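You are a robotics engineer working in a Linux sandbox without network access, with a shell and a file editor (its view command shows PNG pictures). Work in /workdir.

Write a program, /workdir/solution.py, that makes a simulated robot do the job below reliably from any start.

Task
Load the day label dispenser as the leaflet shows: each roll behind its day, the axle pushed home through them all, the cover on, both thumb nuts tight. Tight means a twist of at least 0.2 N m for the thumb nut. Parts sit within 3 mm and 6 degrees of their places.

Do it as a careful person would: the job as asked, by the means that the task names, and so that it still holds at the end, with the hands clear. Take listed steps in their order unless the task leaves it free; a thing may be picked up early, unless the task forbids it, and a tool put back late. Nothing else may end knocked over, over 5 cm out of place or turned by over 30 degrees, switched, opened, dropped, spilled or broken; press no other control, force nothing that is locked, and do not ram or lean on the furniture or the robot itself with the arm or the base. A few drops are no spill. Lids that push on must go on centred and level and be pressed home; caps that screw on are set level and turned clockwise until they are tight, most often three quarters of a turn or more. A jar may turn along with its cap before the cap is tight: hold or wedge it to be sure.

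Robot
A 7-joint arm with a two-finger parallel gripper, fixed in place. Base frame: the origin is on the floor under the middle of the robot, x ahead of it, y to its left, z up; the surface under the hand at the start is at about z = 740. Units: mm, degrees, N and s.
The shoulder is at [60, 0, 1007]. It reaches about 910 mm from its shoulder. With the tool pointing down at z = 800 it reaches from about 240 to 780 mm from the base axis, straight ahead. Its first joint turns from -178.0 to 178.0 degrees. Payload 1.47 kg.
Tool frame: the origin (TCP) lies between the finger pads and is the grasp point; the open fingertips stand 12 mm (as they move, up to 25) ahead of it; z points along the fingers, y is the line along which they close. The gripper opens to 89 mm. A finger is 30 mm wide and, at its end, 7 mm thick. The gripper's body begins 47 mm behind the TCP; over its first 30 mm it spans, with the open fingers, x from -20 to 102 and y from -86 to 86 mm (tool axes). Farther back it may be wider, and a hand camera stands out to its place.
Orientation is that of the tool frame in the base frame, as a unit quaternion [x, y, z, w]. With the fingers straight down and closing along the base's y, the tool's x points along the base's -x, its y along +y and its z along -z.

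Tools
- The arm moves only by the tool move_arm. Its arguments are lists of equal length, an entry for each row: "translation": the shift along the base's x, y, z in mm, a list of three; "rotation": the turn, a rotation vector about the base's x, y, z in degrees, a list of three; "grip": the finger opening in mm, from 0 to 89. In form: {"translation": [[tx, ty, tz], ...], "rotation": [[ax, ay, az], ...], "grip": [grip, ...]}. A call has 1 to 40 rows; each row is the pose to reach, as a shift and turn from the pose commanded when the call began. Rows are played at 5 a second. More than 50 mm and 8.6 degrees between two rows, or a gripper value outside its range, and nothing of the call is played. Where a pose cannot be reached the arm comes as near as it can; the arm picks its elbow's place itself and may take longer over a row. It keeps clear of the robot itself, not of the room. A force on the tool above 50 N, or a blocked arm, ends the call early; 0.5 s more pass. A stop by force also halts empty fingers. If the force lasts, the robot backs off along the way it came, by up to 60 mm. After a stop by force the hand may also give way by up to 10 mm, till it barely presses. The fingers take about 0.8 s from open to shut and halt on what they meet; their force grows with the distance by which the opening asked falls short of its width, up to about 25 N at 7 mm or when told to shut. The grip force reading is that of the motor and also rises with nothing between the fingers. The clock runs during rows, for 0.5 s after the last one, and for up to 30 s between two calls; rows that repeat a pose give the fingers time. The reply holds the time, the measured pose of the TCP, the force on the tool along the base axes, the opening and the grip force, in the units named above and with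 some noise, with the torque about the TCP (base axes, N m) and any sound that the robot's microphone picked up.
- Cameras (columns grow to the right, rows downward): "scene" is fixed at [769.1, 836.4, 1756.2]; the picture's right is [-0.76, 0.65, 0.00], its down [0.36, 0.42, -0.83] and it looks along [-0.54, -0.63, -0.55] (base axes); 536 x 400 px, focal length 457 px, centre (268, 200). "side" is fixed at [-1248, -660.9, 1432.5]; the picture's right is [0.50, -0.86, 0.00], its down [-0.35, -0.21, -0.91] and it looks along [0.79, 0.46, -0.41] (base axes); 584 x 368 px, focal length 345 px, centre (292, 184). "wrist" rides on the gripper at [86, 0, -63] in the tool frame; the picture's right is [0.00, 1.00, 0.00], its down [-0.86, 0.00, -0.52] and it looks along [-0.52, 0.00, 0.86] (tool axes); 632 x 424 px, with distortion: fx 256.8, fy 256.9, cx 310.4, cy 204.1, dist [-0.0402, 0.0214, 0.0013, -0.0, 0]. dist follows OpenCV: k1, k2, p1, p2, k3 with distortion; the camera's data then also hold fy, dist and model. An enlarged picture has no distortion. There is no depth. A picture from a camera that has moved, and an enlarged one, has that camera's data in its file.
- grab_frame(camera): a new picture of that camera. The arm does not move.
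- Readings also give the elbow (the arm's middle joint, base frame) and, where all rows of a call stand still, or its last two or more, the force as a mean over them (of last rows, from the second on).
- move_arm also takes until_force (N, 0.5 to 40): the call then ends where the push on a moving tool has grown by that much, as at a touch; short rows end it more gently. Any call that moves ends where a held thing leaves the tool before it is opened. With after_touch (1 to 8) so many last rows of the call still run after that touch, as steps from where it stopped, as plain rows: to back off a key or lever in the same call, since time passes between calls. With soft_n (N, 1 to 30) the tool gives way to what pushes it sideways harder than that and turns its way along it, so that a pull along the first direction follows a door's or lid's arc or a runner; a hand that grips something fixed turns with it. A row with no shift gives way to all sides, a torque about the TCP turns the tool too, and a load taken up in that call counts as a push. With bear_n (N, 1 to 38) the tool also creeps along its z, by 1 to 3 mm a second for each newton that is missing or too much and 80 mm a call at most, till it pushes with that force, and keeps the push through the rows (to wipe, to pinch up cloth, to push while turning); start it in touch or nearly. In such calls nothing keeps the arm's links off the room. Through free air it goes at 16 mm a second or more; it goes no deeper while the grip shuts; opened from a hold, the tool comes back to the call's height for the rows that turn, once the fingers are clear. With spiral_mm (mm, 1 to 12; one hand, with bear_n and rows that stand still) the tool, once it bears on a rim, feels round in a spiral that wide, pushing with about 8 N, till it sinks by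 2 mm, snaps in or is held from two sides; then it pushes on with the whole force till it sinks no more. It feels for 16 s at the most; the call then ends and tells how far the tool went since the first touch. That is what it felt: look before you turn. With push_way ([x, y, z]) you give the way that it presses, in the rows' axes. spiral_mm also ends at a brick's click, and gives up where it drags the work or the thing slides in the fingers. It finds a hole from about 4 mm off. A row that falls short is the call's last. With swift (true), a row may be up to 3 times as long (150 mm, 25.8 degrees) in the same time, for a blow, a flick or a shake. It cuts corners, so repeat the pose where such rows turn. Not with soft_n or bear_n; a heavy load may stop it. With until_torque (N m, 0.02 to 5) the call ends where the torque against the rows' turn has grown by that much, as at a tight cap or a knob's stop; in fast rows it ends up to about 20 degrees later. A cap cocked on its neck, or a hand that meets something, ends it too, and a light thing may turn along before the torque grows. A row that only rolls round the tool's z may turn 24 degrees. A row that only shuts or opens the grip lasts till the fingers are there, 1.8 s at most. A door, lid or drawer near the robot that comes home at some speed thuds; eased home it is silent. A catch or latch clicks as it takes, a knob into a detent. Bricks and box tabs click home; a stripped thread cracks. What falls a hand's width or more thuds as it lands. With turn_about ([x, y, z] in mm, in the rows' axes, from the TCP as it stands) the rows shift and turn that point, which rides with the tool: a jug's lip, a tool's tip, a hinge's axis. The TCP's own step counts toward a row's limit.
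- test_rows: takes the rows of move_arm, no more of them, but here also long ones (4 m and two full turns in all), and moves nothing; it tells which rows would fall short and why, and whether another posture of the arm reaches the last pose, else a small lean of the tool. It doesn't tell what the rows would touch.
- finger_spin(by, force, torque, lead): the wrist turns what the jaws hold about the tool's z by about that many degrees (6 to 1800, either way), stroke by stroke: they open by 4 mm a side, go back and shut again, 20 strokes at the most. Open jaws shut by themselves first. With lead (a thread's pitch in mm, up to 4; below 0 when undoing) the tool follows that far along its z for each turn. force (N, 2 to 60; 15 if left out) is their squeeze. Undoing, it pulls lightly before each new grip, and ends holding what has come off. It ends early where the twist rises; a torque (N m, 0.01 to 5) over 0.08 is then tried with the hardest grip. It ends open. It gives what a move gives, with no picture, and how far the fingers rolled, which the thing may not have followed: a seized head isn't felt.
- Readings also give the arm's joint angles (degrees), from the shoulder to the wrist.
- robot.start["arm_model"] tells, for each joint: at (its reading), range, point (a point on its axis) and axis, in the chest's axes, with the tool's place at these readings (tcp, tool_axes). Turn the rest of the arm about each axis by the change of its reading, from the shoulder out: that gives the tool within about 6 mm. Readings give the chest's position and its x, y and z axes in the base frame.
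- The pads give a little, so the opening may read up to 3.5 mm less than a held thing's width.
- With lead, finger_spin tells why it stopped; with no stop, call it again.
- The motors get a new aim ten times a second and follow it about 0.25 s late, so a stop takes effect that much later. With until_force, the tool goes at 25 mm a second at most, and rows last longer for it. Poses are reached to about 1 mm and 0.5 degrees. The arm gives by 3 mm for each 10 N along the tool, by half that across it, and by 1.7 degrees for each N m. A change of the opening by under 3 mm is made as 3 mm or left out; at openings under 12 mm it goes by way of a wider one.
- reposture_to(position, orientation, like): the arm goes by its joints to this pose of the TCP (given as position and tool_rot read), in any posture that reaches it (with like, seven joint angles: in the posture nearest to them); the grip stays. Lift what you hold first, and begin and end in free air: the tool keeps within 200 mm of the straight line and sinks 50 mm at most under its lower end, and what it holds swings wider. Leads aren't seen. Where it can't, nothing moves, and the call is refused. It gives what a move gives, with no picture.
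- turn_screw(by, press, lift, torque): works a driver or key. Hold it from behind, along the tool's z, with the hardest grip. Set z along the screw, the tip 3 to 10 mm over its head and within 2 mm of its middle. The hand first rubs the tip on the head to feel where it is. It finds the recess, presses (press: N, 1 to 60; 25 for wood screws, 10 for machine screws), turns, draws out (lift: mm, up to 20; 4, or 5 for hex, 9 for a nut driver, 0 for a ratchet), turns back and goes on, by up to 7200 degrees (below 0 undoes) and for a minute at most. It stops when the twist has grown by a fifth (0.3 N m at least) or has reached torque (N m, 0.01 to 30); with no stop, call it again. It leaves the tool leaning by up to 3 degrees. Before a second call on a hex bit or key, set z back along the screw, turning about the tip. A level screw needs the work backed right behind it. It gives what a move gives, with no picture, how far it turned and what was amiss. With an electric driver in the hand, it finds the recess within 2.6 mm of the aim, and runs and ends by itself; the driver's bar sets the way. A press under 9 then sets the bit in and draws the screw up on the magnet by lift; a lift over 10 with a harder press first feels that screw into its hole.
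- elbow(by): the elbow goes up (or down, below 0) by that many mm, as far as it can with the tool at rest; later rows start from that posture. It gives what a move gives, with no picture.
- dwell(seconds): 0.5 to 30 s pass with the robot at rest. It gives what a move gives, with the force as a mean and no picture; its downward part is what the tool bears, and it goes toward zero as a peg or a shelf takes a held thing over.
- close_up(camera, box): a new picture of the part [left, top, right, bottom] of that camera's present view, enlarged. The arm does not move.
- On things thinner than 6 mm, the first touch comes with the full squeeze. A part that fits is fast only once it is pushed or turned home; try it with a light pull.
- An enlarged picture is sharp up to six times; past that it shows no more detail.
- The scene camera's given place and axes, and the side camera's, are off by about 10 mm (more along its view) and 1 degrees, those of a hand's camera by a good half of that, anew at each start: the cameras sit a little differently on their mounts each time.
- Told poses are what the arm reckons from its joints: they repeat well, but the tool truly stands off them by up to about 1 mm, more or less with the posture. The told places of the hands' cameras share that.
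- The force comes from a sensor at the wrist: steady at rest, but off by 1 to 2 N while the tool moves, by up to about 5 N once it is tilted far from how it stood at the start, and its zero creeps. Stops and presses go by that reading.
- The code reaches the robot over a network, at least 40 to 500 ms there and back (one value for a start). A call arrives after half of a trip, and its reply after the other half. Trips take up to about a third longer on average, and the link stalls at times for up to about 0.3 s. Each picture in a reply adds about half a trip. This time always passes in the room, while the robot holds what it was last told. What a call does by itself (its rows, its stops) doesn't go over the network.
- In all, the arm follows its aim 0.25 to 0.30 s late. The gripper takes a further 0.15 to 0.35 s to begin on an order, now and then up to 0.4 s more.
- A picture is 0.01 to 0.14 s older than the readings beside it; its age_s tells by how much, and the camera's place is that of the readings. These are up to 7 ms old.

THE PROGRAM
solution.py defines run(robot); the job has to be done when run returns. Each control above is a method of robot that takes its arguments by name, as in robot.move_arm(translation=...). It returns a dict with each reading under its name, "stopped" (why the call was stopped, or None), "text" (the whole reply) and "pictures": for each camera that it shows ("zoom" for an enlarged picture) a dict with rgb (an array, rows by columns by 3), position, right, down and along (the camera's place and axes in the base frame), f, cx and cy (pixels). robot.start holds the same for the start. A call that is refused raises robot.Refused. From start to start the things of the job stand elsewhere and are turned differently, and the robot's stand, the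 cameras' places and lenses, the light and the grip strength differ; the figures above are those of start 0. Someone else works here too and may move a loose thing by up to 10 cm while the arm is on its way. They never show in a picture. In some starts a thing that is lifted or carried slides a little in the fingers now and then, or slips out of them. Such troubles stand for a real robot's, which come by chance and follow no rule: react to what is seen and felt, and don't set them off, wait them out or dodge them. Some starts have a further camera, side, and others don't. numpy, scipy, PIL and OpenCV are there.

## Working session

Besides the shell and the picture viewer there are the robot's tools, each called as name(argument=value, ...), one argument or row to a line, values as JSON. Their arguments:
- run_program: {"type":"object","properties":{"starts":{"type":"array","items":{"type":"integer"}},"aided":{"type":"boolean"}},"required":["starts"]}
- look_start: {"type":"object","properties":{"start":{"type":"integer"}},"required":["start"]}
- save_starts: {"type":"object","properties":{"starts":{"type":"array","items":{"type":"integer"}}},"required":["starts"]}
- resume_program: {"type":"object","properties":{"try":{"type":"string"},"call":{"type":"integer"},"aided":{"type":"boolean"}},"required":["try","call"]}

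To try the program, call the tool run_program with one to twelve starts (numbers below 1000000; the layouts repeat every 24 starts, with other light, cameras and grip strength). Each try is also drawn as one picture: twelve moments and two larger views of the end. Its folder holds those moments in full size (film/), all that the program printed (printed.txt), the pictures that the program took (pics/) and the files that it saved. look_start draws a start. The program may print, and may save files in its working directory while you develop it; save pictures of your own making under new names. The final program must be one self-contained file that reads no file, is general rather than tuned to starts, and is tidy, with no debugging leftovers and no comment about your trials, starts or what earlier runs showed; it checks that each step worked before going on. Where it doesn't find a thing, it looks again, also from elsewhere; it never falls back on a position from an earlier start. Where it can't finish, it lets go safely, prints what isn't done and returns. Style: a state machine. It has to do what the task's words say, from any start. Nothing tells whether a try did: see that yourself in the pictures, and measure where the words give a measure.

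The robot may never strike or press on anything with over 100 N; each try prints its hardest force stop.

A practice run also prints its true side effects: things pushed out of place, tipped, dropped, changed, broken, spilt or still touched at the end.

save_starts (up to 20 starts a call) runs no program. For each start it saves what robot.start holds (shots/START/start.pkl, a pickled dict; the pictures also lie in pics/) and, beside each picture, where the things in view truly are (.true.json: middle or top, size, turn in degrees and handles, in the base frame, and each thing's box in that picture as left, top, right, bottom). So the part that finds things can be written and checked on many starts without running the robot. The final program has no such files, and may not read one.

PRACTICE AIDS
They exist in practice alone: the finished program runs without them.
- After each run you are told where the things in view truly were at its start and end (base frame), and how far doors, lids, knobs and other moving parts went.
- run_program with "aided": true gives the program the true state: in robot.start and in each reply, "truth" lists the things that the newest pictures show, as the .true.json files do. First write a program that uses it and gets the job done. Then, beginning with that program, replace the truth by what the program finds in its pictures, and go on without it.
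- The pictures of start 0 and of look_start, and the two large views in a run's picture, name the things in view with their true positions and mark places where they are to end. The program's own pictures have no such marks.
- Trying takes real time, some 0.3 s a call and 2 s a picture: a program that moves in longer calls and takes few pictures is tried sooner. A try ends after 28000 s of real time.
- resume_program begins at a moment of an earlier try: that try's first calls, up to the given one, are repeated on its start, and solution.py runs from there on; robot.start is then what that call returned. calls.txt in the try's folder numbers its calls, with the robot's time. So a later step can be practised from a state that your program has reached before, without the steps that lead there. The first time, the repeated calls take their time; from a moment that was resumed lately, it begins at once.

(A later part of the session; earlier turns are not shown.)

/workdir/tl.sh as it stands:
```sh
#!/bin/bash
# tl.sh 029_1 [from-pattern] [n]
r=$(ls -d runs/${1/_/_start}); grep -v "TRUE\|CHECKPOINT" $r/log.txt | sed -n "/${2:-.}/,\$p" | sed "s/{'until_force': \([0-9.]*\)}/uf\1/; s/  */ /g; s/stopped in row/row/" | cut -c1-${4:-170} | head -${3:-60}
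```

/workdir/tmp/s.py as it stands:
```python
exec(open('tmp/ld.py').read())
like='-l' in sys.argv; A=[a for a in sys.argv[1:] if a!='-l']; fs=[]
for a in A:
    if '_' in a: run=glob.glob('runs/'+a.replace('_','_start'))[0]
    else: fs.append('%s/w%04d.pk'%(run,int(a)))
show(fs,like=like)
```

```bash
cd /workdir && ./tl.sh 040_1 "EXAMINE .419" 70 200
```

```text
 EXAMINE [419, 421, 423] orange roll q 0.89 [-50. 103. 21.6] h -166 tilt 15 err [ 0.9 -0.6 0.7] true yaw 99.9 tilt 166 1.5s
STATE choose orange roll t=801
 [424 t=803.3] 1 p=[ 41.4 161.8 139.4] F=[ 0.2 -0.4 -0.2] M=[ 0.03 0.04 -0.08] w=88.3 gf=0.1 
STATE take orange roll t=803
 [425 t=807.7] 9 p=[ 14.7 123. 80.2] F=[ 0.1 -0.3 -0.5] M=[ 0. 0.02 -0.03] w=81.5 gf=0.1 
 MEASURE w0426 orange roll q 1.00 [-49.4 102.8 22.6] moved [ 0.6 -0.2 1. ] [0.5 0.1 0.1] h -164.5 z 75.2 err [ 1.5 -0.8 1.7] true yaw 99.9 tilt 166
 MEASURE w0426 orange roll q 0.99 [-49.8 102.7 21.6] moved [-0. -0. 0.] [0. 0. 0.] h -164.3 z 75.2 err [ 1.1 -0.9 0.7] true yaw 99.9 tilt 166
 [427 t=811.4] 4 p=[ -0.3 120.6 67.1] F=[ 0. -0.3 -0.2] M=[ 0. 0.04 -0.03] w=63.7 gf=0.1 
 [428 t=814.9] 14 uf5.0 p=[-40.5 106.2 33. ] F=[ 0.2 -0.2 -0.3] M=[ 0. 0.07 -0.04] w=63.7 gf=0.1 
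 [429 t=816.8] 4 p=[-40.5 106.1 33. ] F=[ 0.2 -0.2 -0.2] M=[ 0.01 0.06 -0.04] w=51.3 gf=28.0 
 [430 t=819.9] 6 uf15.0 p=[-41.1 106.3 92.8] F=[-0.1 0.1 -0.7] M=[-0.02 0.04 0. ] w=51.3 gf=28.2 
STATE fit_roll orange roll t=820
 [431 t=824.8] 21 p=[-71.1 -0.1 141.8] F=[ 0.2 -0. -0.2] M=[ 0. 0.03 -0.02] w=51.3 gf=27.4 
 MEASURE w0432 orange roll q 0.92 [-61.8 -0.6 129.4] moved [ 0.2 -0.5 0.1] [ 0. -0.1 0. ] h -180.0 z 0.0 err [ 2.2 -1.2 0.5] true yaw 89.9 tilt 91
 [433 t=826.2] 2 p=[-71.1 -0.1 141.8] F=[ 0.1 -0.2 -0.4] M=[0.03 0.02 0. ] w=51.3 gf=27.5 
 [434 t=833.5] 32 uf3.0 p=[-71.2 0.2 64.6] F=[0.2 0.1 0.8] M=[ 0.03 0.07 -0.03] w=51.3 gf=28.0 row 32: TOUCH 
 [435 t=834.8] 2 uf3.0 p=[-71.3 0.2 64.6] F=[ 0.4 -0.4 0.3] M=[0.02 0.06 0. ] w=51.3 gf=28.0 row 2: TOUCH 
 [436 t=837.7] 11 p=[-71.8 -0.3 142.5] F=[-0.4 -0.2 -0.5] M=[ 0.04 -0.05 0. ] w=51.3 gf=27.6 
 MEASURE w0437 orange roll q 0.89 [-62.5 -0.7 130. ] moved [-0. -0.4 -0. ] [ 0. -0. 0.] h -180.0 z -0.0 err [ 1.5 -1.3 0.1] true yaw 89.9 tilt 91
 MEASURE w0437 orange roll q 0.88 [-62.5 -0.7 130. ] moved [ 0. -0.4 8.9] [ 0. -0. 0.] h -180.0 z -0.0 err [ 1.5 -1.3 0.1] true yaw 89.9 tilt 91
 [438 t=839.1] 2 p=[-69.5 -0.4 142.1] F=[-0. -0.1 -0.7] M=[ 0.01 -0.02 -0.01] w=51.3 gf=27.5 
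 [439 t=846.2] 32 uf3.0 p=[-69.9 0.1 63.7] F=[0.7 0.2 0. ] M=[ 0.01 0.05 -0.02] w=51.3 gf=27.3 
 [440 t=847.5] 8 uf3.0 p=[-69.7 -0. 63.2] F=[0.7 0.7 0.1] M=[ 0.01 0.05 -0.03] w=51.3 gf=27.5 row 3: TOUCH 
 [441 t=850.4] 11 p=[-70.2 0.1 142.9] F=[-0.3 0.2 -0.2] M=[-0.03 -0.02 -0.02] w=51.3 gf=27.5 
 MEASURE w0442 orange roll q 0.91 [-61. -0.3 130.3] moved [-0. -0.4 -0.1] [ 0. -0. 0.] h -180.0 z 0.0 err [ 1. -0.9 0.4] true yaw 89.9 tilt 91
 [443 t=851.7] 2 p=[-73.3 -0.1 142.4] F=[-0.1 -0.1 -0.3] M=[ 0.01 -0.01 -0.01] w=51.3 gf=27.3 
 [444 t=859.1] 32 uf3.0 p=[-72. 0.2 64.8] F=[ 0.7 -0.2 0.3] M=[-0. -0.06 -0.04] w=51.3 gf=27.6 row 32: TOUCH 
 [445 t=860.4] 2 uf3.0 p=[-72. 0.2 64.8] F=[1. 0.1 0.4] M=[-0.01 -0.04 -0.05] w=51.3 gf=27.6 row 2: TOUCH 
 [446 t=863.3] 11 p=[-72.8 -0. 142.7] F=[-0.2 0. -0.5] M=[-0. -0.02 -0.01] w=51.3 gf=27.7 
TROUBLE fit_roll orange roll the orange roll did not go down into its place
Setback: the orange roll did not go down into its place.
STATE recover orange roll t=863
 [448 t=864.9] 3 p=[-72.8 -0. 142.5] F=[-0.2 -0. -0.5] M=[-0. -0.01 -0.01] w=51.3 gf=27.0 
 [449 t=867.9] 8 uf10.0 p=[-73.2 -0. 202.4] F=[-0. -0.1 -0.3] M=[ 0.02 0.02 -0.01] w=51.3 gf=27.3 
 SWIVEL 450 2 [-17.2, 23.0, -2.3, 91.9, 24.2, 74.9, 62.1]
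 [450 t=868.9] elbow {'by': 300.0} p=[-73.2 -0.1 202.3] F=[-0. -0.2 -0.2] M=[ 0.03 0.02 -0.01] w=51.3 gf=27.8 {'out of reach, approached as far as the arm can': 'row 1'} SHORT
STATE set_aside orange roll t=869
 [451 t=873.8] 21 p=[-40.7 106.1 93.5] F=[ 0.1 -0.4 -0.6] M=[ 0.03 -0. -0.06] w=51.3 gf=27.1 
 [452 t=876.5] 10 uf3.0 p=[-41.3 105.7 46.1] F=[-0.1 0.1 -0.7] M=[-0.02 0.04 -0.01] w=51.3 gf=27.4 
 [453 t=879.4] 11 uf3.0 p=[-40.2 105.6 32.7] F=[ 0.1 -0. 0.2] M=[ 0.03 0.02 -0.05] w=51.3 gf=27.2 row 11: TOUCH 
 [454 t=880.8] 3 uf3.0 p=[-40.2 105.5 32.7] F=[-0.1 -0.2 0.4] M=[ 0.03 -0.02 -0.04] w=51.3 gf=27.5 row 3: TOUCH 
 [455 t=882.7] 4 p=[-40.2 105.5 32.8] F=[-0.2 -0.3 0. ] M=[ 0.02 -0. -0.04] w=63.2 gf=0.0 
 [456 t=885.8] 6 uf10.0 p=[-40.5 105.9 92.9] F=[-0.2 -0.1 -0.2] M=[ 0. 0.03 -0.02] w=63.2 gf=0.0 
 [457 t=886.7] 1 p=[-40.5 106. 92.8] F=[ 0. -0.1 0. ] M=[ 0.01 0.02 -0.04] w=63.2 gf=0.1 
STATE take orange roll t=887
 [458 t=890.9] 8 p=[ 15.1 124.8 80.4] F=[ 0.2 -0.2 -0.8] M=[ 0. 0.05 -0.03] w=82.4 gf=0.0 
 MEASURE w0459 orange roll q 0.98 [-49.4 101.7 22.7] moved [ 0.4 -1. 1. ] [0.3 0.1 0.1] h -163.0 z 75.2 err [ 1.5 -0.9 1.8] true yaw 99.9 tilt 166
 MEASURE w0459 orange roll q 0.97 [-49.8 101.6 21.6] moved [-0. -0. 0.] [0. 0. 0.] h -162.9 z 75.2 err [ 1.1 -1. 0.7] true yaw 99.9 tilt 166
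 [460 t=894.8] 4 p=[ -0.6 120. 67.7] F=[ 0. -0. -0.] M=[ 0.01 0.02 -0.02] w=64.5 gf=0.0 
 [461 t=898.3] 14 uf5.0 p=[-41.3 105.2 33.6] F=[-0.1 0.1 -0.2] M=[-0.02 0.03 -0.01] w=64.5 gf=0.2 
 [462 t=900.4] 4 p=[-41.2 105.3 33.6] F=[ 0.1 0.1 -0.1] M=[-0.01 0.03 -0.01] w=51.3 gf=27.8 
 [463 t=903.5] 6 uf15.0 p=[-40.8 105.3 93.5] F=[-0.1 -0.2 -0.6] M=[ 0. 0.04 -0.04] w=51.3 gf=27.1 
STATE fit_roll orange roll t=904
 [464 t=908.4] 21 p=[-71.5 -0.1 142.6] F=[ 0.1 -0.1 -0.4] M=[ 0.01 -0.02 0. ] w=51.3 gf=27.6 
 MEASURE w0465 orange roll q 0.91 [-61.4 -0.7 130.5] moved [ 1.1 -0.6 0.5] [ 0. -0. 0.] h -179.9 z 0.0 err [ 1.6 -1.2 0.6] true yaw 89.9 tilt 91
 [466 t=909.7] 2 p=[-72.5 -0.1 141.5] F=[ 0.1 -0.3 -0.7] M=[ 0.06 -0. 0.01] w=51.3 gf=27.5 
 [467 t=917.1] 32 uf3.0 p=[-71.9 -0.4 64.7] F=[0.2 0.2 0.3] M=[ 0.01 0.06 -0.03] w=51.3 gf=27.8 row 32: TOUCH 
 [468 t=918.2] 2 uf3.0 p=[-72.1 -0.5 64.6] F=[0.3 0.7 2.2] M=[ 0. 0.13 -0.03] w=51.3 gf=27.3 
 [469 t=919.3] 8 uf3.0 p=[-72. -0.3 64.5] F=[-0.2 -0.2 0.2] M=[ 0.03 -0.01 0. ] w=51.3 gf=27.6 row 2: TOUCH 
 [470 t=922.2] 11 p=[-72.3 0.1 142.3] F=[-0.3 -0.1 -0.7] M=[ 0.02 -0.04 -0.02] w=51.3 gf=27.9 
 MEASURE w0471 orange roll q 0.91 [-61.9 -0.5 130. ] moved [ 0.2 -0.5 -0.2] [-0. -0. 0.] h -180.0 z -0.2 err [ 2.1 -1. 0.1] true yaw 89.9 tilt 91
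 [472 t=923.6] 2 p=[-71.1 0.3 141.9] F=[-0.4 0.2 -0.6] M=[-0.03 -0.05 -0.03] w=51.3 gf=27.3 
 [473 t=930.9] 32 uf3.0 p=[-71.1 -0.6 64.7] F=[0. 0.5 0.7] M=[ 0. 0.03 -0.02] w=51.3 gf=27.6 row 32: TOUCH 
 [474 t=932.2] 2 uf3.0 p=[-71.1 -0.5 64.7] F=[0.2 0.3 0.5] M=[ 0.02 0.04 -0.01] w=51.3 gf=27.1 row 2: TOUCH 
 [475 t=935.1] 11 p=[-70.8 -0. 142.4] F=[ 0.2 -0.2 -0.4] M=[0.02 0.04 0.01] w=51.3 gf=27.6 
 MEASURE w0476 orange roll q 0.89 [-60.5 -0.6 130.3] moved [-0.1 -0.5 0.2] [ 0. -0.1 0. ] h -180.0 z -0.0 err [ 1.5 -1.1 0.4] true yaw 89.9 tilt 91
 MEASURE w0476 orange roll q 0.88 [-60.5 -0.6 130.3] moved [-0. -0.5 9.1] [ 0. -0.1 0. ] h -180.0 z -0.1 err [ 1.5 -1.1 0.4] true yaw 89.9 tilt 91
 [477 t=936.5] 2 p=[-74. -0. 142.] F=[-0.1 0.1 -0.5] M=[-0.02 -0.03 -0.02] w=51.3 gf=27.6 
 [478 t=943.1] 32 uf3.0 p=[-74.6 -0.5 73.4] F=[ 0.1 -0.2 0.3] M=[-0.01 0. -0.02] w=51.3 gf=27.6 row 30: TOUCH 
 [479 t=944.5] 11 uf3.0 p=[-74.1 -0.3 72.9] F=[ 0.3 0.1 -0.3] M=[ 0. 0.02 -0.02] w=51.3 gf=27.3 row 4: TOUCH 
```

```bash
cd /workdir && ./tl.sh 040_14 "DROP axle" 130 200
```

```text
DROP axle row 8 of 40 [-64. 133. 165.] w 0.0
TROUBLE fit_axle axle dropped
Setback: dropped.
STATE recover axle t=1091
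 [673 t=1092.2] 3 p=[-81.4 123.4 164.5] F=[0.2 0.3 0.4] M=[-0.03 0.04 0. ] w=0.0 gf=20.4 
 SWIVEL 674 -4 [20.4, 39.4, 5.1, 74.2, -8.6, 57.0, -106.7]
 [674 t=1093.5] elbow {'by': 300.0} p=[-81.3 123.3 164.7] F=[0.3 0.2 0.2] M=[-0.02 0.05 0.01] w=0.0 gf=20.3 {'out of reach, approached as far as the arm can': 'row 1'} SHORT
STATE choose axle t=1094
STATE inspect axle t=1094
STATE choose axle t=1094
STATE survey axle t=1094
 MEASURE w0678 axle q 1.00 [-98.4 188.3 8.2] moved [-1.4 1.3 -0. ] [ 0. -0. -0.2] h 154.3 z -1.3 err [-0.2 -2.4 0.3] true yaw -26.0 tilt 80
 MEASURE w0679 cover q 0.98 [ -56.1 -136.4 14.4] moved [ 4.4 -1.4 -0.6] [-0. 4.6 -2.9] h -2.9 z -4.6 err [-0.1 -2.2 1.5] true yaw 177.0 tilt 5
 MEASURE w0680 MON nut q 1.00 [-282.5 142. 8. ] moved [-1.3 -0.4 0. ] [ 0. -0. 0.] h -132.1 z 90.0 err [ 0.6 -1.6 0.1] true yaw 168.0 tilt 0
 MEASURE w0681 SUN nut q 1.00 [-231.3 109.9 8. ] moved [-0.8 -0.5 0. ] [ 0. -0. 0.] h -125.9 z 90.0 err [-0.2 -1.7 0.1] true yaw -178.0 tilt 0
STATE choose axle t=1098
 [682 t=1102.0] 1 p=[-111.4 116.4 310.8] F=[0.1 0.3 0.2] M=[-0.05 0.04 0.02] w=88.8 gf=0.0 
STATE take axle t=1102
 [683 t=1107.2] 18 p=[-54.7 167.1 104.2] F=[ 0.5 0.6 -0.3] M=[-0.03 0.05 -0.01] w=40.3 gf=0.1 
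 MEASURE w0684 axle q 0.93 [-97.8 188.9 7.9] moved [ 0.5 0.6 -0.3] [ 0. -0. -0.1] h 154.3 z -1.3 err [ 0.3 -1.8 0. ] true yaw -26.0 tilt 80
 [685 t=1109.2] 4 p=[-56.9 162. 82.2] F=[-0.1 0.5 0.4] M=[-0.08 -0.04 0.03] w=24.4 gf=0.1 
 [686 t=1112.7] 14 uf5.0 p=[-53.5 166.4 27.2] F=[0.2 0.3 0.3] M=[-0.05 0.04 0.01] w=24.4 gf=0.2 
 [687 t=1114.8] 4 p=[-53.5 166.3 27. ] F=[0.1 0.5 0.2] M=[-0.05 0.02 0.01] w=9.6 gf=27.6 
 [688 t=1117.9] 6 uf15.0 p=[-53.5 166.4 87. ] F=[ 0.1 0.3 -1.4] M=[-0.05 -0.01 0. ] w=9.6 gf=28.2 
STATE fit_axle axle t=1118
 [689 t=1125.0] 32 p=[-316.9 0.1 104.1] F=[ 0.3 0.5 -1.6] M=[-0.04 0.04 0.01] w=9.6 gf=28.2 
 [690 t=1126.7] 5 p=[-316.2 0.2 63.9] F=[ 0.1 0.2 -1.1] M=[-0.03 0.07 0.01] w=9.6 gf=27.7 
 [691 t=1127.6] 1 p=[-316.2 0.3 64.1] F=[ 0.1 0.2 -1.1] M=[-0. 0.07 0.01] w=9.6 gf=27.8 
 [692 t=1130.2] 18 uf3.0 p=[-306.5 0. 64.2] F=[-0.2 0.2 -1.2] M=[-0.05 0.06 0. ] w=9.6 gf=28.2 row 10: TOUCH 
 [693 t=1131.3] 16 uf3.0 p=[-306.5 0.2 64.2] F=[-0.4 0.4 -1.3] M=[-0.07 0.03 0.01] w=9.6 gf=27.8 row 3: TOUCH 
 [694 t=1132.6] 3 p=[-316.6 -0.1 64.2] F=[ 0.1 0.3 -1.1] M=[-0.04 0.05 0.01] w=9.6 gf=27.9 
 [695 t=1133.5] 1 p=[-316.5 -0.3 66.7] F=[-0. 0.3 -1.4] M=[-0.05 0.05 0.01] w=9.6 gf=27.6 
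 [696 t=1136.2] 18 uf3.0 p=[-306.1 -0.1 67.1] F=[-0.1 0.3 -1.2] M=[-0.03 0.07 0.03] w=9.6 gf=27.9 row 10: TOUCH 
 [697 t=1137.6] 16 uf3.0 p=[-306.1 0.1 67.2] F=[-0.9 0.2 -1.1] M=[-0.04 0.01 -0.02] w=9.6 gf=27.9 row 4: TOUCH 
 [698 t=1138.9] 3 p=[-317.1 -0.1 67.4] F=[-0.1 0.4 -1.1] M=[-0.05 0.04 0.01] w=9.6 gf=27.5 
 [699 t=1140.0] 2 p=[-316.4 0. 60.9] F=[ 0.1 0.2 -1.3] M=[-0.03 0.04 0.02] w=9.6 gf=28.1 
 [700 t=1142.6] 18 uf3.0 p=[-306.6 0.4 61.7] F=[-1.2 0.3 -0.7] M=[-0.05 -0. -0.01] w=9.6 gf=28.2 row 10: TOUCH 
 [701 t=1144.0] 17 uf3.0 p=[-306.6 0.3 61.3] F=[-0.2 0.3 -1.4] M=[-0.05 0.09 0. ] w=9.6 gf=28.1 row 4: TOUCH 
 [702 t=1145.3] 3 p=[-316.4 0.5 61.4] F=[-0. 0.2 -1.3] M=[-0.03 0.04 0.02] w=9.6 gf=28.2 
 [703 t=1146.6] 3 p=[-315.9 -0.2 70. ] F=[-0. 0.4 -1.3] M=[-0.06 0.04 0.01] w=9.6 gf=27.9 
 [704 t=1150.9] 18 uf3.0 p=[-290.4 -0.2 70.1] F=[-0. 0.3 -1. ] M=[-0.04 0.04 0.01] w=9.6 gf=27.2 
 [705 t=1153.0] 7 uf10.0 p=[-290.2 0. 64.2] F=[ 0.1 0.5 -0.9] M=[-0.05 -0.05 0.02] w=9.6 gf=27.5 
 [706 t=1159.7] 30 uf6.0 p=[-142.4 0.1 63.9] F=[ 0.3 0.5 -1.5] M=[-0.07 0.07 0.02] w=9.6 gf=27.6 
 [707 t=1161.8] 4 p=[-142.1 -0.1 63.9] F=[ 0.2 0.3 -0.1] M=[-0.04 0.04 0.02] w=23.1 gf=0.1 
 [708 t=1164.9] 6 uf10.0 p=[-142.4 -0.4 123.8] F=[0.1 0.2 0.1] M=[-0.03 0.02 0.01] w=23.1 gf=0.1 
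 [709 t=1165.8] 1 p=[-142.5 -0.4 123.8] F=[-0. 0.2 0.1] M=[-0.03 0.01 0. ] w=23.1 gf=0.2 
STATE push_axle axle t=1166
 [710 t=1167.7] 6 p=[-217. -0.4 132. ] F=[0.1 0.4 0.1] M=[-0.07 0.03 0.01] w=60.1 gf=0.1 
 MEASURE w0711 axle q 1.00 [-87.9 -0.5 44.1] moved [ 3.8 -0.5 -0.1] [ 0. -0.1 0.3] h 0.3 z -2.4 err [ 2.2 -1.2 -0.8] true yaw -180.0 tilt 79
 [712 t=1169.5] 4 p=[-213.5 -1.3 116.5] F=[0.3 0.2 0.1] M=[-0.02 0.03 0.02] w=36.0 gf=0.0 
 [713 t=1173.0] 14 uf5.0 p=[-215.6 -1.2 61.9] F=[0.2 0.3 0.3] M=[-0.04 0.03 0.02] w=36.0 gf=0.0 
 [714 t=1175.1] 4 p=[-215.6 -1.2 62. ] F=[0.1 0.4 0.3] M=[-0.07 0.03 0.03] w=21.4 gf=27.9 
 [715 t=1177.0] 6 uf15.0 p=[-216.6 -0.1 58. ] F=[ 0.4 -0.4 1.5] M=[-0.05 -0.11 -0.03] w=21.4 gf=27.8 
 [716 t=1180.8] 21 uf6.0 p=[-176.5 -0.2 59.2] F=[-0.1 0.9 3. ] M=[-0.02 -0.04 0.04] w=21.4 gf=28.3 row 16: TOUCH 
 [717 t=1183.2] 21 uf6.0 p=[-170.4 0.3 59.6] F=[-1.4 0.3 3.5] M=[-0.04 0.08 0.02] w=21.4 gf=29.0 row 8: TOUCH 
 [718 t=1184.8] 15 uf6.0 p=[-168.1 -0.3 59.2] F=[0.2 0.1 2.9] M=[-0.04 0.07 0.01] w=21.4 gf=28.3 row 5: TOUCH 
 [719 t=1186.5] 13 uf6.0 p=[-166. 0.3 59.7] F=[0.4 0.3 3.4] M=[-0.02 0.04 0.02] w=21.4 gf=27.6 row 5: TOUCH 
 [720 t=1189.2] 29 uf6.0 p=[-158.4 0.4 59.9] F=[0.9 0.4 2.9] M=[-0.04 0.11 0.02] w=21.4 gf=28.3 row 10: TOUCH 
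 [721 t=1190.7] 21 uf6.0 p=[-156.5 0.3 60. ] F=[1.3 0.4 3.9] M=[-0.04 0.08 0.01] w=21.4 gf=27.6 row 4: TOUCH 
 [722 t=1192.0] 3 uf15.0 p=[-157. 0.2 59.5] F=[1.7 0.4 4.3] M=[-0.02 0.08 0.02] w=21.4 gf=28.3 
 [723 t=1192.9] 1 uf6.0 p=[-157. 0.3 59.6] F=[-2.5 -0.3 6.7] M=[-0.05 0.09 -0.01] w=21.4 gf=28.2 
 [724 t=1196.0] 18 uf6.0 p=[-147.4 0.3 60.6] F=[-1. 0.2 2.2] M=[-0.06 0.21 0.01] w=21.4 gf=27.6 row 12: TOUCH 
 [725 t=1197.6] 10 uf6.0 p=[-147.2 0.4 60.8] F=[-0.7 0.3 1.2] M=[-0.07 0.22 0.01] w=21.4 gf=27.7 row 4: TOUCH 
 [726 t=1200.7] 12 uf15.0 p=[-157. 0.2 60.7] F=[0.5 0.2 0.2] M=[-0.01 0.1 0.01] w=21.4 gf=28.1 
 [727 t=1201.6] 1 uf6.0 p=[-155.5 0.4 61. ] F=[-0.8 0.3 0.7] M=[-0.02 0.09 0.01] w=21.4 gf=27.1 
 [728 t=1204.8] 18 uf6.0 p=[-146.7 0.2 61.2] F=[-0.6 0.1 0.7] M=[-0.03 0.14 0.01] w=21.4 gf=28.1 row 13: TOUCH 
 [729 t=1206.2] 10 uf6.0 p=[-146.8 0.2 61.2] F=[-0.4 0.2 0.3] M=[-0.03 0.14 0.01] w=21.4 gf=28.2 row 4: TOUCH 
 [730 t=1209.5] 13 uf15.0 p=[-157.4 0.4 59.9] F=[0.3 0.1 0. ] M=[-0.05 0.21 0.02] w=21.4 gf=28.1 
 [731 t=1210.3] 1 uf6.0 p=[-156.1 0.6 60.1] F=[-1. 0.4 0.9] M=[-0.04 0.23 0.01] w=21.4 gf=28.0 
 [732 t=1213.5] 18 uf6.0 p=[-147.3 0.5 60.8] F=[-0.9 0.1 0.3] M=[-0.03 0.09 0.03] w=21.4 gf=27.8 row 12: TOUCH 
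 [733 t=1215.1] 10 uf6.0 p=[-147.4 0.5 60.8] F=[-0. 0.1 0.2] M=[-0. 0.19 0.02] w=21.1 gf=28.1 row 5: TOUCH 
 [734 t=1218.2] 12 uf15.0 p=[-157.1 -0.3 62. ] F=[-0. 0.3 0.1] M=[-0.04 0.16 0.02] w=21.1 gf=28.2 
 [735 t=1219.1] 1 uf6.0 p=[-154.9 0. 61.9] F=[-0.2 0.2 0. ] M=[-0.02 0.11 0.02] w=21.1 gf=28.4 
 [736 t=1223.5] 18 uf6.0 p=[-139.5 0.1 61.7] F=[-0.2 0.5 0.4] M=[-0.05 0.12 0.02] w=21.1 gf=28.2 row 18: TOUCH 
 [737 t=1225.0] 3 uf6.0 p=[-139.5 0.2 61.7] F=[-0.6 0.2 0.6] M=[-0.06 0.1 0. ] w=21.1 gf=28.2 row 3: TOUCH 
 [738 t=1226.0] 2 p=[-140.7 -0.1 62. ] F=[0.6 0.4 0. ] M=[-0.06 0.14 0.01] w=21.1 gf=28.2 
 [739 t=1227.9] 4 p=[-140.8 -0.1 62.1] F=[0. 0.3 0.2] M=[-0.04 -0. 0.02] w=34.6 gf=0.0 
 [740 t=1231.0] 6 uf10.0 p=[-141.2 0.1 121.7] F=[ 0.1 0.4 -0.1] M=[-0.06 0.02 0.01] w=34.6 gf=0.1 
STATE check axle t=1231
 MEASURE w0743 axle q 0.96 [-15.9 -1. 46. ] moved [-3.4 -1. -0. ] [ 0. 0. -0.] h -0.0 z -0.0 err [-0.9 -1.8 1.1] true yaw -180.0 tilt 79
 MEASURE w0745 axle q 0.85 [-16.1 -1.2 45.9] moved [-3.6 -1.2 -0.1] [ 0. 0. -0.] h -0.0 z -0.0 err [-1.1 -2. 1. ] true yaw -180.0 tilt 79
 MEASURE w0747 axle q 0.96 [-15.7 -0.5 46. ] moved [-3.2 -0.5 -0. ] [ 0. 0. -0.] h -0.0 z -0.0 err [-0.7 -1.3 1. ] true yaw -180.0 tilt 79
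Setback: the axle does not sit right.
 [748 t=1243.4] 1 p=[-221.5 41.5 114.5] F=[-0.1 0.2 -0.1] M=[-0.02 -0. 0. ] w=34.6 gf=0.0 
STATE push_axle axle t=1243
 [749 t=1246.7] 13 p=[-142.7 -0.1 129.6] F=[-0.1 0.3 0.2] M=[-0.05 -0. 0.01] w=59.7 gf=0.0 
 [750 t=1247.8] 2 p=[-142.2 -0.1 128. ] F=[-0. 0.3 0. ] M=[-0.05 0.02 0.02] w=59.7 gf=0.0 
 MEASURE w0751 axle q 0.22 [-14.9 -0.5 42.3] moved [ 0.9 -0.5 -0. ] [ 0. -0. 0.2] h 0.2 z -1.7 err [ 0.2 -1.3 -2.6] true yaw -180.0 tilt 79
TROUBLE push_axle axle the knob of the axle is not seen at the bore
Setback: the knob of the axle is not seen at the bore.
STATE recover axle t=1248
 [753 t=1249.7] 3 p=[-142.1 -0.2 128.1] F=[0. 0.3 0.1] M=[-0.04 0.01 0.01] w=59.7 gf=0.0 
 [754 t=1252.8] 8 uf10.0 p=[-142.1 0.3 188.6] F=[-0.3 0.2 0. ] M=[-0.03 -0.03 0. ] w=59.7 gf=0.1 
 SWIVEL 755 -6 [5.0, 27.0, 11.4, 87.2, -5.3, 68.1, 17.7]
 [755 t=1253.8] elbow {'by': 300.0} p=[-141.9 0.3 188.7] F=[-0.2 0.3 0.3] M=[-0.05 -0.04 0.01] w=59.7 gf=0.0 {'out of reach, approached as far as the arm can': 'row 1'} SHORT
STATE choose axle t=1254
STATE inspect axle t=1254
STATE choose axle t=1254
STATE survey axle t=1255
 MEASURE w0759 axle q 0.72 [-335.6 166.9 8.3] moved [-1.4 0.7 0.1] [-0. 0. 0.3] h 151.3 z -1.3 err [-320.5 166.1 -36.6] true yaw -180.0 tilt 79
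 MEASURE w0760 cover q 1.00 [ -57. -136.2 14.6] moved [ 2.6 -0.4 -0.4] [ 0.2 2.8 -0.2] h -2.2 z -2.8 err [-1. -2. 1.7] true yaw 177.0 tilt 5
 MEASURE w0761 MON nut q 0.66 [-280.6 144.2 13.6] moved [-2.2 3. 0.1] [-0. -0. 0.2] h -79.8 z 0.0 err [2.5 0.5 5.6] true yaw 168.0 tilt 0
 MEASURE w0762 SUN nut q 0.66 [-280.6 144.2 13.6] moved [-2.2 2.9 0.1] [-0. -0. 0.3] h -79.7 z 0.0 err [2.5 0.5 5.6] true yaw 168.0 tilt 0
 MEASURE w0766 MON nut q 0.57 [-124.2 -5.5 13.5] moved [-0.6 0.1 -0. ] [ 0. 0. -0.4] h -10.4 z -0.0 err [ 106.9 -117.1 5.6] true yaw -178.0 tilt 0
 MEASURE w0767 SUN nut q 0.57 [-124.2 -5.4 13.5] moved [-0.6 0.1 -0. ] [ 0. 0. -0.3] h -10.3 z -0.0 err [ 106.9 -117.1 5.6] true yaw -178.0 tilt 0
 MEASURE w0770 MON nut q 0.60 [-285.6 142.4 13.5] moved [-3.6 -0.1 0. ] [-0. 0. 0.5] h 0.5 z -0.0 err [-2.4 -1.3 5.6] true yaw 168.0 tilt 0
 MEASURE w0771 MON nut q 0.40 [-139.7 -20.6 13.5] moved [ 2.8 -2.8 0. ] [ 0. -0. 0.1] h 0.1 z 0.0 err [ 91.4 -132.3 5.6] true yaw -178.0 tilt 0
 MEASURE w0772 SUN nut q 0.60 [-285.5 142.4 13.5] moved [-3.5 -0.1 0. ] [ 0. -0. 0.4] h 0.4 z 0.0 err [-2.4 -1.3 5.6] true yaw 168.0 tilt 0
 MEASURE w0773 SUN nut q 0.26 [-140. -20.7 13.5] moved [ 2.6 -2.9 0. ] [ 0. -0. -0.2] h -0.2 z 0.0 err [ 91.2 -132.3 5.6] true yaw -178.0 tilt 0
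 MEASURE w0776 MON nut q 0.50 [ -46.5 -230.8 13.5] moved [-1.8 -0.4 0. ] [ 0. -0. 0.7] h 20.7 z 0.0 err [ 184.6 -342.5 5.6] true yaw -178.0 tilt 0
 MEASURE w0777 SUN nut q 0.51 [ -46.4 -230.8 13.5] moved [-1.7 -0.4 0. ] [ 0. -0. 0.7] h 20.7 z 0.0 err [ 184.7 -342.5 5.6] true yaw -178.0 tilt 0
STATE choose axle t=1273
 [778 t=1275.3] 1 p=[-77.2 -42.8 311.3] F=[-0.1 0.5 0. ] M=[-0.03 -0. 0. ] w=88.8 gf=0.0 
STATE take axle t=1275
 [779 t=1283.7] 34 p=[-274.6 133.3 103.9] F=[ 0. 0.4 -0.3] M=[-0.06 -0.03 0.02] w=39.9 gf=0.1 
 MEASURE w0780 axle q 0.54 [-336.5 166.5 6. ] moved [-0.9 -0.4 -2.3] [-0. 0. 0.3] h 151.6 z -1.3 err [-321.4 165.8 -39. ] true yaw -180.0 tilt 79
 [781 t=1285.8] 5 p=[-255.5 123.5 82.1] F=[0. 0.4 0.1] M=[-0.05 -0.01 0.01] w=24.1 gf=0.2 
 [782 t=1289.3] 14 uf5.0 p=[-254.8 122.9 27.3] F=[-0.3 0.5 0.2] M=[-0.07 -0.04 0.01] w=24.1 gf=0.1 
 [783 t=1291.2] 4 p=[-254.7 122.6 27.2] F=[-0.3 0.5 0.2] M=[-0.06 -0.04 0.01] w=0.0 gf=21.8 
TROUBLE take axle the fingers did not close on the axle
Setback: the fingers did not close on the axle.
STATE recover axle t=1291
 [785 t=1292.8] 3 p=[-254.7 122.5 27.2] F=[-0.3 0.5 0.2] M=[-0.06 -0.02 0.01] w=0.0 gf=21.5 
 [786 t=1295.8] 8 uf10.0 p=[-255.2 122.5 87.3] F=[-0.2 0.4 0.1] M=[-0.07 -0.03 0.01] w=0.0 gf=21.4 
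 SWIVEL 787 -13 [2.8, 24.4, 29.7, 113.1, -18.0, 46.2, -109.0]
 [787 t=1297.0] elbow {'by': 300.0} p=[-254.9 122.4 87.4] F=[-0. 0.2 0. ] M=[-0.05 0.02 0.02] w=0.0 gf=21.1 {'out of reach, approached as far as the arm can': 'row 1'} SHORT
STATE choose axle t=1297
STATE inspect axle t=1297
STATE choose axle t=1297
STATE survey axle t=1298
```

```bash
cd /workdir && ./tl.sh 040_14 "SKIPPED axle" 60 200; grep -A14 "TROUBLE take cover" runs/040_start14/log.txt | grep cover; cat tmp/ld.py; python3 tmp/s.py 040_14 751 759 743
```

```text
SKIPPED axle
 [802 t=1321.1] 8 uf10.0 p=[-141.3 0.3 190. ] F=[-0. 0.5 0.1] M=[-0.07 -0. 0.01] w=59.7 gf=0.0 
STATE choose axle t=1321
 [803 t=1322.0] 1 p=[-141.5 0.3 189.5] F=[-0.1 0.4 0.1] M=[-0.05 -0.01 0.01] w=59.7 gf=0.0 
STATE take cover t=1322
 [804 t=1325.3] 9 p=[ -52.6 -135.9 108.4] F=[ 0.2 0.4 -0.1] M=[-0.05 -0. 0. ] w=85.5 gf=0.0 
 MEASURE w0805 cover q 0.99 [ -56.3 -135.8 14. ] moved [-0.7 0.1 -0.4] [-0. 0.2 -0.1] h -2.9 z -4.8 err [-0.3 -1.6 1.1] true yaw 177.0 tilt 5
 [806 t=1327.3] 4 p=[ -47.4 -136.6 88.9] F=[0. 0.4 0.1] M=[-0.02 -0.01 0. ] w=63.7 gf=0.0 
 [807 t=1330.8] 14 uf5.0 p=[ -31.6 -137.2 36.3] F=[-0.2 0.4 0.2] M=[-0.05 -0.02 0.01] w=63.7 gf=0.1 
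 [808 t=1332.8] 4 p=[ -31.6 -137.1 36.2] F=[-0.2 0.3 0.2] M=[-0.04 -0.02 0.03] w=56.1 gf=27.9 
 [809 t=1335.9] 6 uf15.0 p=[ -31.8 -137.3 96.5] F=[-0.1 0.5 0.1] M=[-0.07 -0.01 0.01] w=43.2 gf=1.3 row 6: the held thing left the tool 
TROUBLE take cover the hand was stopped: row 6: the held thing left the tool; the commanded pose is now the measured one
Setback: the hand was stopped: row 6: the held thing left the tool; the commanded pose is now the measured one.
STATE recover cover t=1336
 [811 t=1337.5] 3 p=[ -31.8 -137.3 96.5] F=[-0.2 0.5 0. ] M=[-0.04 -0. 0.01] w=0.0 gf=22.2 
 [812 t=1340.6] 8 uf10.0 p=[ -31.9 -137.2 156.9] F=[-0.1 0.3 -0.1] M=[-0.05 -0. 0. ] w=0.0 gf=22.4 
 SWIVEL 813 -1 [0.2, 33.8, 0.7, 87.1, -2.1, 42.6, 4.7]
 [813 t=1341.6] elbow {'by': 300.0} p=[ -32. -137.4 156.4] F=[-0.1 0.5 0. ] M=[-0.08 -0. -0.01] w=0.0 gf=22.8 {'out of reach, approached as far as the arm can': 'row 1'} SHORT
STATE choose cover t=1342
STATE survey cover t=1342
 MEASURE w0817 cover q 0.38 [ -58.8 -147.7 14.9] moved [-1.9 2. -0.1] [ 0. -0. -0.7] h -2.7 z 0.0 err [-0.8 0.5 3.9] true yaw 177.0 tilt 17
 MEASURE w0818 cover q 0.51 [ 7.4 -2.7 80.8] moved [ 7.4 -2.7 -0.2] [-0.1 -1. -0.5] h -0.5 z 1.0 err [ 65.4 145.6 69.9] true yaw 177.0 tilt 17
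 MEASURE w0819 MON nut q 0.94 [-228.5 104.8 8. ] moved [-0.9 1.4 0. ] [ 0. -0. 0.] h -130.0 z 90.0 err [ 0.6 -2.9 0.1] true yaw 156.0 tilt 0
 MEASURE w0820 SUN nut q 0.87 [-281.9 141.1 8. ] moved [-1.2 1.8 0. ] [-0. -0. 0.] h 121.7 z 90.0 err [ 1.3 -2.6 0.1] true yaw 168.0 tilt 0
 MEASURE w0823 cover q 0.44 [ -57.6 -143.8 15. ] moved [ 0.9 -0.3 0. ] [ 0. -0.4 -0.4] h -2.4 z 0.4 err [0.4 4.4 4.1] true yaw 177.0 tilt 17
 MEASURE w0826 cover q 0.43 [ -57.8 -155.5 15.5] moved [ 0.5 -9.1 0.5] [0.1 2.6 1.3] h -4.7 z -2.6 err [ 0.2 -7.2 4.6] true yaw 177.0 tilt 17
 MEASURE w0827 cover q 0.31 [-8.1 1.4 80.9] moved [-8.1 1.4 -0.1] [-0.1 0.4 -0.2] h -0.2 z -0.4 err [ 49.9 149.6 70. ] true yaw 177.0 tilt 17
 MEASURE w0830 cover q 0.53 [ -59. -152.4 14.9] moved [-1.1 -3.5 -0.1] [ 0. -0.8 -0.4] h -2.4 z 0.8 err [-1. -4.2 4. ] true yaw 177.0 tilt 17
 MEASURE w0831 cover q 0.37 [-6.9 8.1 81.2] moved [-6.9 8.1 0.2] [0. 1.6 0.4] h 0.4 z -1.6 err [ 51.1 156.3 70.3] true yaw 177.0 tilt 17
 MEASURE w0834 cover q 0.42 [ -59.4 -156.4 15.1] moved [-1.1 -4.3 0.1] [0. 1.1 0.3] h -3.7 z -1.1 err [-1.4 -8.2 4.2] true yaw 177.0 tilt 17
 MEASURE w0837 cover q 0.38 [-7.6 1.2 80.9] moved [-7.6 1.2 -0.1] [-0. 0.2 -0.3] h -0.3 z -0.2 err [ 50.4 149.5 70. ] true yaw 177.0 tilt 17
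 SWIVEL 840 -23 [-1.4, 50.2, 21.2, 46.2, -24.1, 55.1, -1.2]
 MEASURE w0842 cover q 0.48 [ -58.8 -153.3 15. ] moved [-1.3 -5.3 0. ] [ 0. -0.4 1.6] h -2.4 z 0.4 err [-0.8 -5. 4.1] true yaw 177.0 tilt 17
 MEASURE w0843 cover q 0.60 [-6.6 -4.2 81. ] moved [-6.6 -4.2 -0. ] [ 0. -1.1 0. ] h 0.0 z 1.1 err [ 51.4 144.1 70.1] true yaw 177.0 tilt 17
TROUBLE survey cover the cover was not found
Setback: the cover was not found.
STATE recover cover t=1391
 [847 t=1393.6] 3 p=[-128.3 301.1 311.1] F=[-0.2 0.4 0. ] M=[-0.05 -0.01 -0.01] w=88.8 gf=0.0 
 SWIVEL 848 -19 [29.6, 45.3, 20.9, 45.6, -22.8, 72.7, 24.6]
 [848 t=1394.6] elbow {'by': 300.0} p=[-128.3 301.1 311.1] F=[-0.2 0.4 0.1] M=[-0.04 -0.01 0. ] w=88.8 gf=0.1 {'out of reach, approached as far as the arm can': 'row 1'} SHORT
STATE choose cover t=1395
STATE survey cover t=1396
 MEASURE w0852 cover q 0.41 [ -58.3 -152.1 15. ] moved [-0.7 -2.3 -0. ] [ 0. 0. -0.5] h -2.5 z -0.0 err [-0.3 -3.8 4. ] true yaw 177.0 tilt 17
 MEASURE w0853 cover q 0.57 [ 7.2 -2.2 80.9] moved [ 7.2 -2.2 -0.1] [-0. -1. -0.6] h -0.6 z 1.0 err [ 65.2 146. 70. ] true yaw 177.0 tilt 17
 MEASURE w0854 MON nut q 0.95 [-228.5 104.5 8. ] moved [-0.5 1.2 0. ] [ 0. -0. 0.] h -114.1 z 90.0 err [ 0.7 -3.1 0.1] true yaw 156.0 tilt 0
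 MEASURE w0855 SUN nut q 0.83 [-281.8 140.8 8. ] moved [-1.1 1.5 0. ] [-0. -0. 0.] h 108.3 z 90.0 err [ 1.3 -2.9 0.1] true yaw 168.0 tilt 0
 SWIVEL 856 18 [-13.4, -36.4, 23.9, 139.0, 20.0, 56.2, -16.2]
 MEASURE w0858 cover q 0.42 [ -57.2 -145.4 15. ] moved [ 0.6 -0.2 0. ] [ 0. -0.3 -0.5] h -2.5 z 0.3 err [0.7 2.9 4.1] true yaw 177.0 tilt 17
 SWIVEL 859 -16 [-8.4, 22.6, 37.2, 85.0, -17.2, 57.5, 9.8]
 MEASURE w0861 cover q 0.39 [ -58.1 -154.5 15.2] moved [ 0.6 -4.7 0.2] [0. 1.2 0.6] h -3.4 z -1.2 err [-0.1 -6.3 4.3] true yaw 177.0 tilt 17
 MEASURE w0862 cover q 0.29 [-7.4 1.2 80.8] moved [-7.4 1.2 -0.2] [-0.1 1.1 -0. ] h -0.0 z -1.1 err [ 50.6 149.5 69.9] true yaw 177.0 tilt 17
 MEASURE w0865 cover q 0.46 [ -59.5 -147.7 14.7] moved [-1.4 2.8 -0.3] [ 0. -2.9 -0.2] h -2.2 z 2.9 err [-1.5 0.6 3.8] true yaw 177.0 tilt 17
 MEASURE w0866 cover q 0.40 [-7.7 -1.2 81. ] moved [-7.7 -1.2 -0. ] [0. 1.1 0.5] h 0.5 z -1.1 err [ 50.3 147. 70. ] true yaw 177.0 tilt 17
 SWIVEL 867 21 [-9.0, -25.5, 44.0, 126.8, 16.7, 53.0, 4.4]
 MEASURE w0869 cover q 0.36 [ -61.1 -155.4 15.3] moved [ 0.2 -9. 0.3] [0.1 3. 1. ] h -5.0 z -3.0 err [-3.1 -7.1 4.4] true yaw 177.0 tilt 17
 SWIVEL 870 -43 [4.1, 54.6, 38.2, 42.7, -40.6, 59.6, 3.3]
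 MEASURE w0872 cover q 0.32 [ -43.7 -155.6 15.1] moved [ 0.2 -4.7 0.1] [ 0. -0.6 -0.2] h -2.2 z 0.6 err [14.3 -7.4 4.2] true yaw 177.0 tilt 17
 MEASURE w0873 cover q 0.28 [-7.1 1.6 81.1] moved [-7.1 1.6 0.1] [-0. 0.5 -0.1] h -0.1 z -0.5 err [ 50.9 149.9 70.1] true yaw 177.0 tilt 17
 SWIVEL 874 6 [-8.4, -69.6, 3.8, 155.2, 14.7, 77.6, -33.6]
 SWIVEL 876 -15 [-4.6, 48.9, 13.6, 46.0, -12.4, 56.0, 4.4]
TROUBLE take cover the hand was stopped: stopped in row 6: the held thing left the tool; the commanded pose is now the measured one
STATE recover cover t=1336
STATE choose cover t=1342
STATE survey cover t=1342
  MEASURE w0817 cover q 0.38 [ -58.8 -147.7   14.9] moved [-1.9  2.  -0.1] [ 0.  -0.  -0.7] h -2.7 z 0.0 err [-0.8  0.5  3.9] true yaw 177.0 tilt 17
  MEASURE w0818 cover q 0.51 [ 7.4 -2.7 80.8] moved [ 7.4 -2.7 -0.2] [-0.1 -1.  -0.5] h -0.5 z 1.0 err [ 65.4 145.6  69.9] true yaw 177.0 tilt 17
  MEASURE w0823 cover q 0.44 [ -57.6 -143.8   15. ] moved [ 0.9 -0.3  0. ] [ 0.  -0.4 -0.4] h -2.4 z 0.4 err [0.4 4.4 4.1] true yaw 177.0 tilt 17
import sys,pickle,json,glob,time,os
os.chdir('/workdir')
_src=''.join(open(f).read() for f in ['src/a_base.py','src/b_view.py','src/c_room.py']+sorted(glob.glob('src/d_*.py'))+sorted(glob.glob('src/e_*.py')))
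open('/tmp/_all.py','w').write(_src)
exec(compile(_src,'/tmp/_all.py','exec'))
np.set_printoptions(precision=2,suppress=True,linewidth=170)
_tints={}
def tint_of(run):
    if run not in _tints:
        _tints[run]=None
        fs=[f for f in sorted(glob.glob(run+'/w*.pk')) if pickle.load(open(f,'rb'))['tag'] in ('survey',)]
        if not fs: fs=[f for f in sorted(glob.glob(run+'/w*.pk')) if pickle.load(open(f,'rb'))['tag'] in ('locate',)][-1:]
        if not fs: fs=[f for f in sorted(glob.glob('runs/009_start1/w*.pk')) if pickle.load(open(f,'rb'))['tag'] in ('locate',)][-1:]
        _tints[run]=load(fs[0],False).white
    return _tints[run]
def unflat(o):
    if isinstance(o, tuple) and len(o) == 3 and isinstance(o[0], str) and o[0] == 'F': return Frame(o[1], o[2])
    if isinstance(o, tuple) and len(o) == 2 and isinstance(o[0], str) and o[0] == 'P':
        p = Part.__new__(Part); p.__dict__.update(unflat(o[1])); return p
    if isinstance(o, dict): return {k: unflat(v) for k, v in o.items()}
    if isinstance(o, list): return [unflat(v) for v in o]
    return o
def load(f,tinted=True):
    d=pickle.load(open(f,'rb'))
    rgb=cv2.imdecode(d['png'],1)[...,::-1].copy()
    o,A=d['told']
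    D=Frame(*d['frame']) if d['frame'] else None
    within=WORLD if (D is None or d.get('inD') or d['tag'] in ('locate','calib')) else D
    tint=d['tint'] if 'tint' in d else tint_of(os.path.dirname(f)) if tinted else None
    v=View(dict(rgb=rgb,f=d['f'],cx=d['centre'][0]+.5,cy=d['centre'][1]+.5,position=o,right=A[:,0],down=A[:,1],along=A[:,2]),Frame(*d['tool']),d['opening'],Frame(*d['mount']),within,tint)
    v.tag=d['tag']; v.truth=d['truth']; v.D=D; v.file=f; v.mount=Frame(*d['mount']); v.extra=unflat(d.get('extra')); v.parts=unflat(d.get('parts'))
    return v
def true_of(v,name):
    return [(v.D.into(t['centre']),wrap(t['yaw']-v.D.heading),t['tilt']) for t in v.truth or [] if name in t['name']]
def views(run,tag=None):
    out=[]
    for f in sorted(glob.glob(run+'/w*.pk')):
        if tag is None or pickle.load(open(f,'rb'))['tag'].startswith(tag): out.append(load(f))
    return out
def mont(ims,cols=3,out='tmp/a.png',w=632,h=424,names=None):
    L=[]
    for i,im in enumerate(ims):
        if hasattr(im,'rgb'): nm=im.file[5:].replace('.pk','')+' '+im.tag; im=im.rgb
        else: nm=names[i] if names else ''
        if im.dtype!=np.uint8: im=(np.clip(np.nan_to_num(im.astype(float)),0,1)*255).astype(np.uint8)
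        if im.ndim==2: im=np.dstack([im]*3)
        im=np.ascontiguousarray(im[...,::-1]); c=np.zeros((h,w,3),np.uint8); s=min(w/im.shape[1],h/im.shape[0])
        if abs(s-1)>0.01: im=cv2.resize(im,None,fx=s,fy=s,interpolation=cv2.INTER_AREA if s<1 else cv2.INTER_CUBIC)
        im=im[:h,:w]; c[:im.shape[0],:im.shape[1]]=im
        cv2.putText(c,nm,(3,12),0,0.42,(255,0,255),1); L.append(c)
    while len(L)%cols: L.append(np.zeros((h,w,3),np.uint8))
    cv2.imwrite(out,np.vstack([np.hstack(L[i:i+cols]) for i in range(0,len(L),cols)]))
def draw(v,part,pose,reach=1.0,obst=(),like=False):
    L=part.likeness(v)
    im=v.rgb.copy() if not like else np.dstack([(np.clip(L/max(1,np.percentile(L,99)),0,1)*255).astype(np.uint8)]*3).copy()
    try: o=Outline([v],[L],part,pose,max(reach,2/v.scale_at(pose.origin)),obst)
    except Trouble: return im
    for p,f in zip(o.pixels,o.fall):
        cv2.circle(im,tuple(np.round(p*8).astype(int)),9,(0,255,0) if f>0.08 else (255,0,0),-1,shift=3)
    return im
class FakeEye:
    def look(s,points=None): return s.v
def job_for(v):
    J=Job.__new__(Job); J.eye=FakeEye(); J.eye.v=v; J.parts=v.parts; J.axle,J.cover=J.parts[7:9]; J.frame=v.D
    J.part=[p for p in J.parts if p.name==v.extra['name'] and p.kind==v.extra['kind']][0] if v.extra else None
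    return J
def refit(v):
    J=job_for(v); e=v.extra
    pose,q=J.measure(J.part,e['guess'],v,*e['a'],**e['k'])
    return J,pose,q
def show(files,cols=3,like=False):
    ims=[];names=[]
    for f in files:
        v=load(f); names.append(f[5:-3]+' '+v.tag)
        if v.extra:
            J,pose,q=refit(v); ims.append(draw(v,J.part,pose,1.0,FIXTURES+J.others(J.part),like)); names[-1]+=' q%.2f'%q
        else: ims.append(v.rgb)
    mont(ims,cols=min(cols,len(ims)),names=names)

def part_in(v,kind,name=None):
    return [p for p in v.parts if p.kind==kind and (name is None or p.name==name)][0]
def job0(v):
    J=Job.__new__(Job); J.parts=v.parts; J.axle,J.cover=J.parts[7:9]; J.frame=v.D; return J
```

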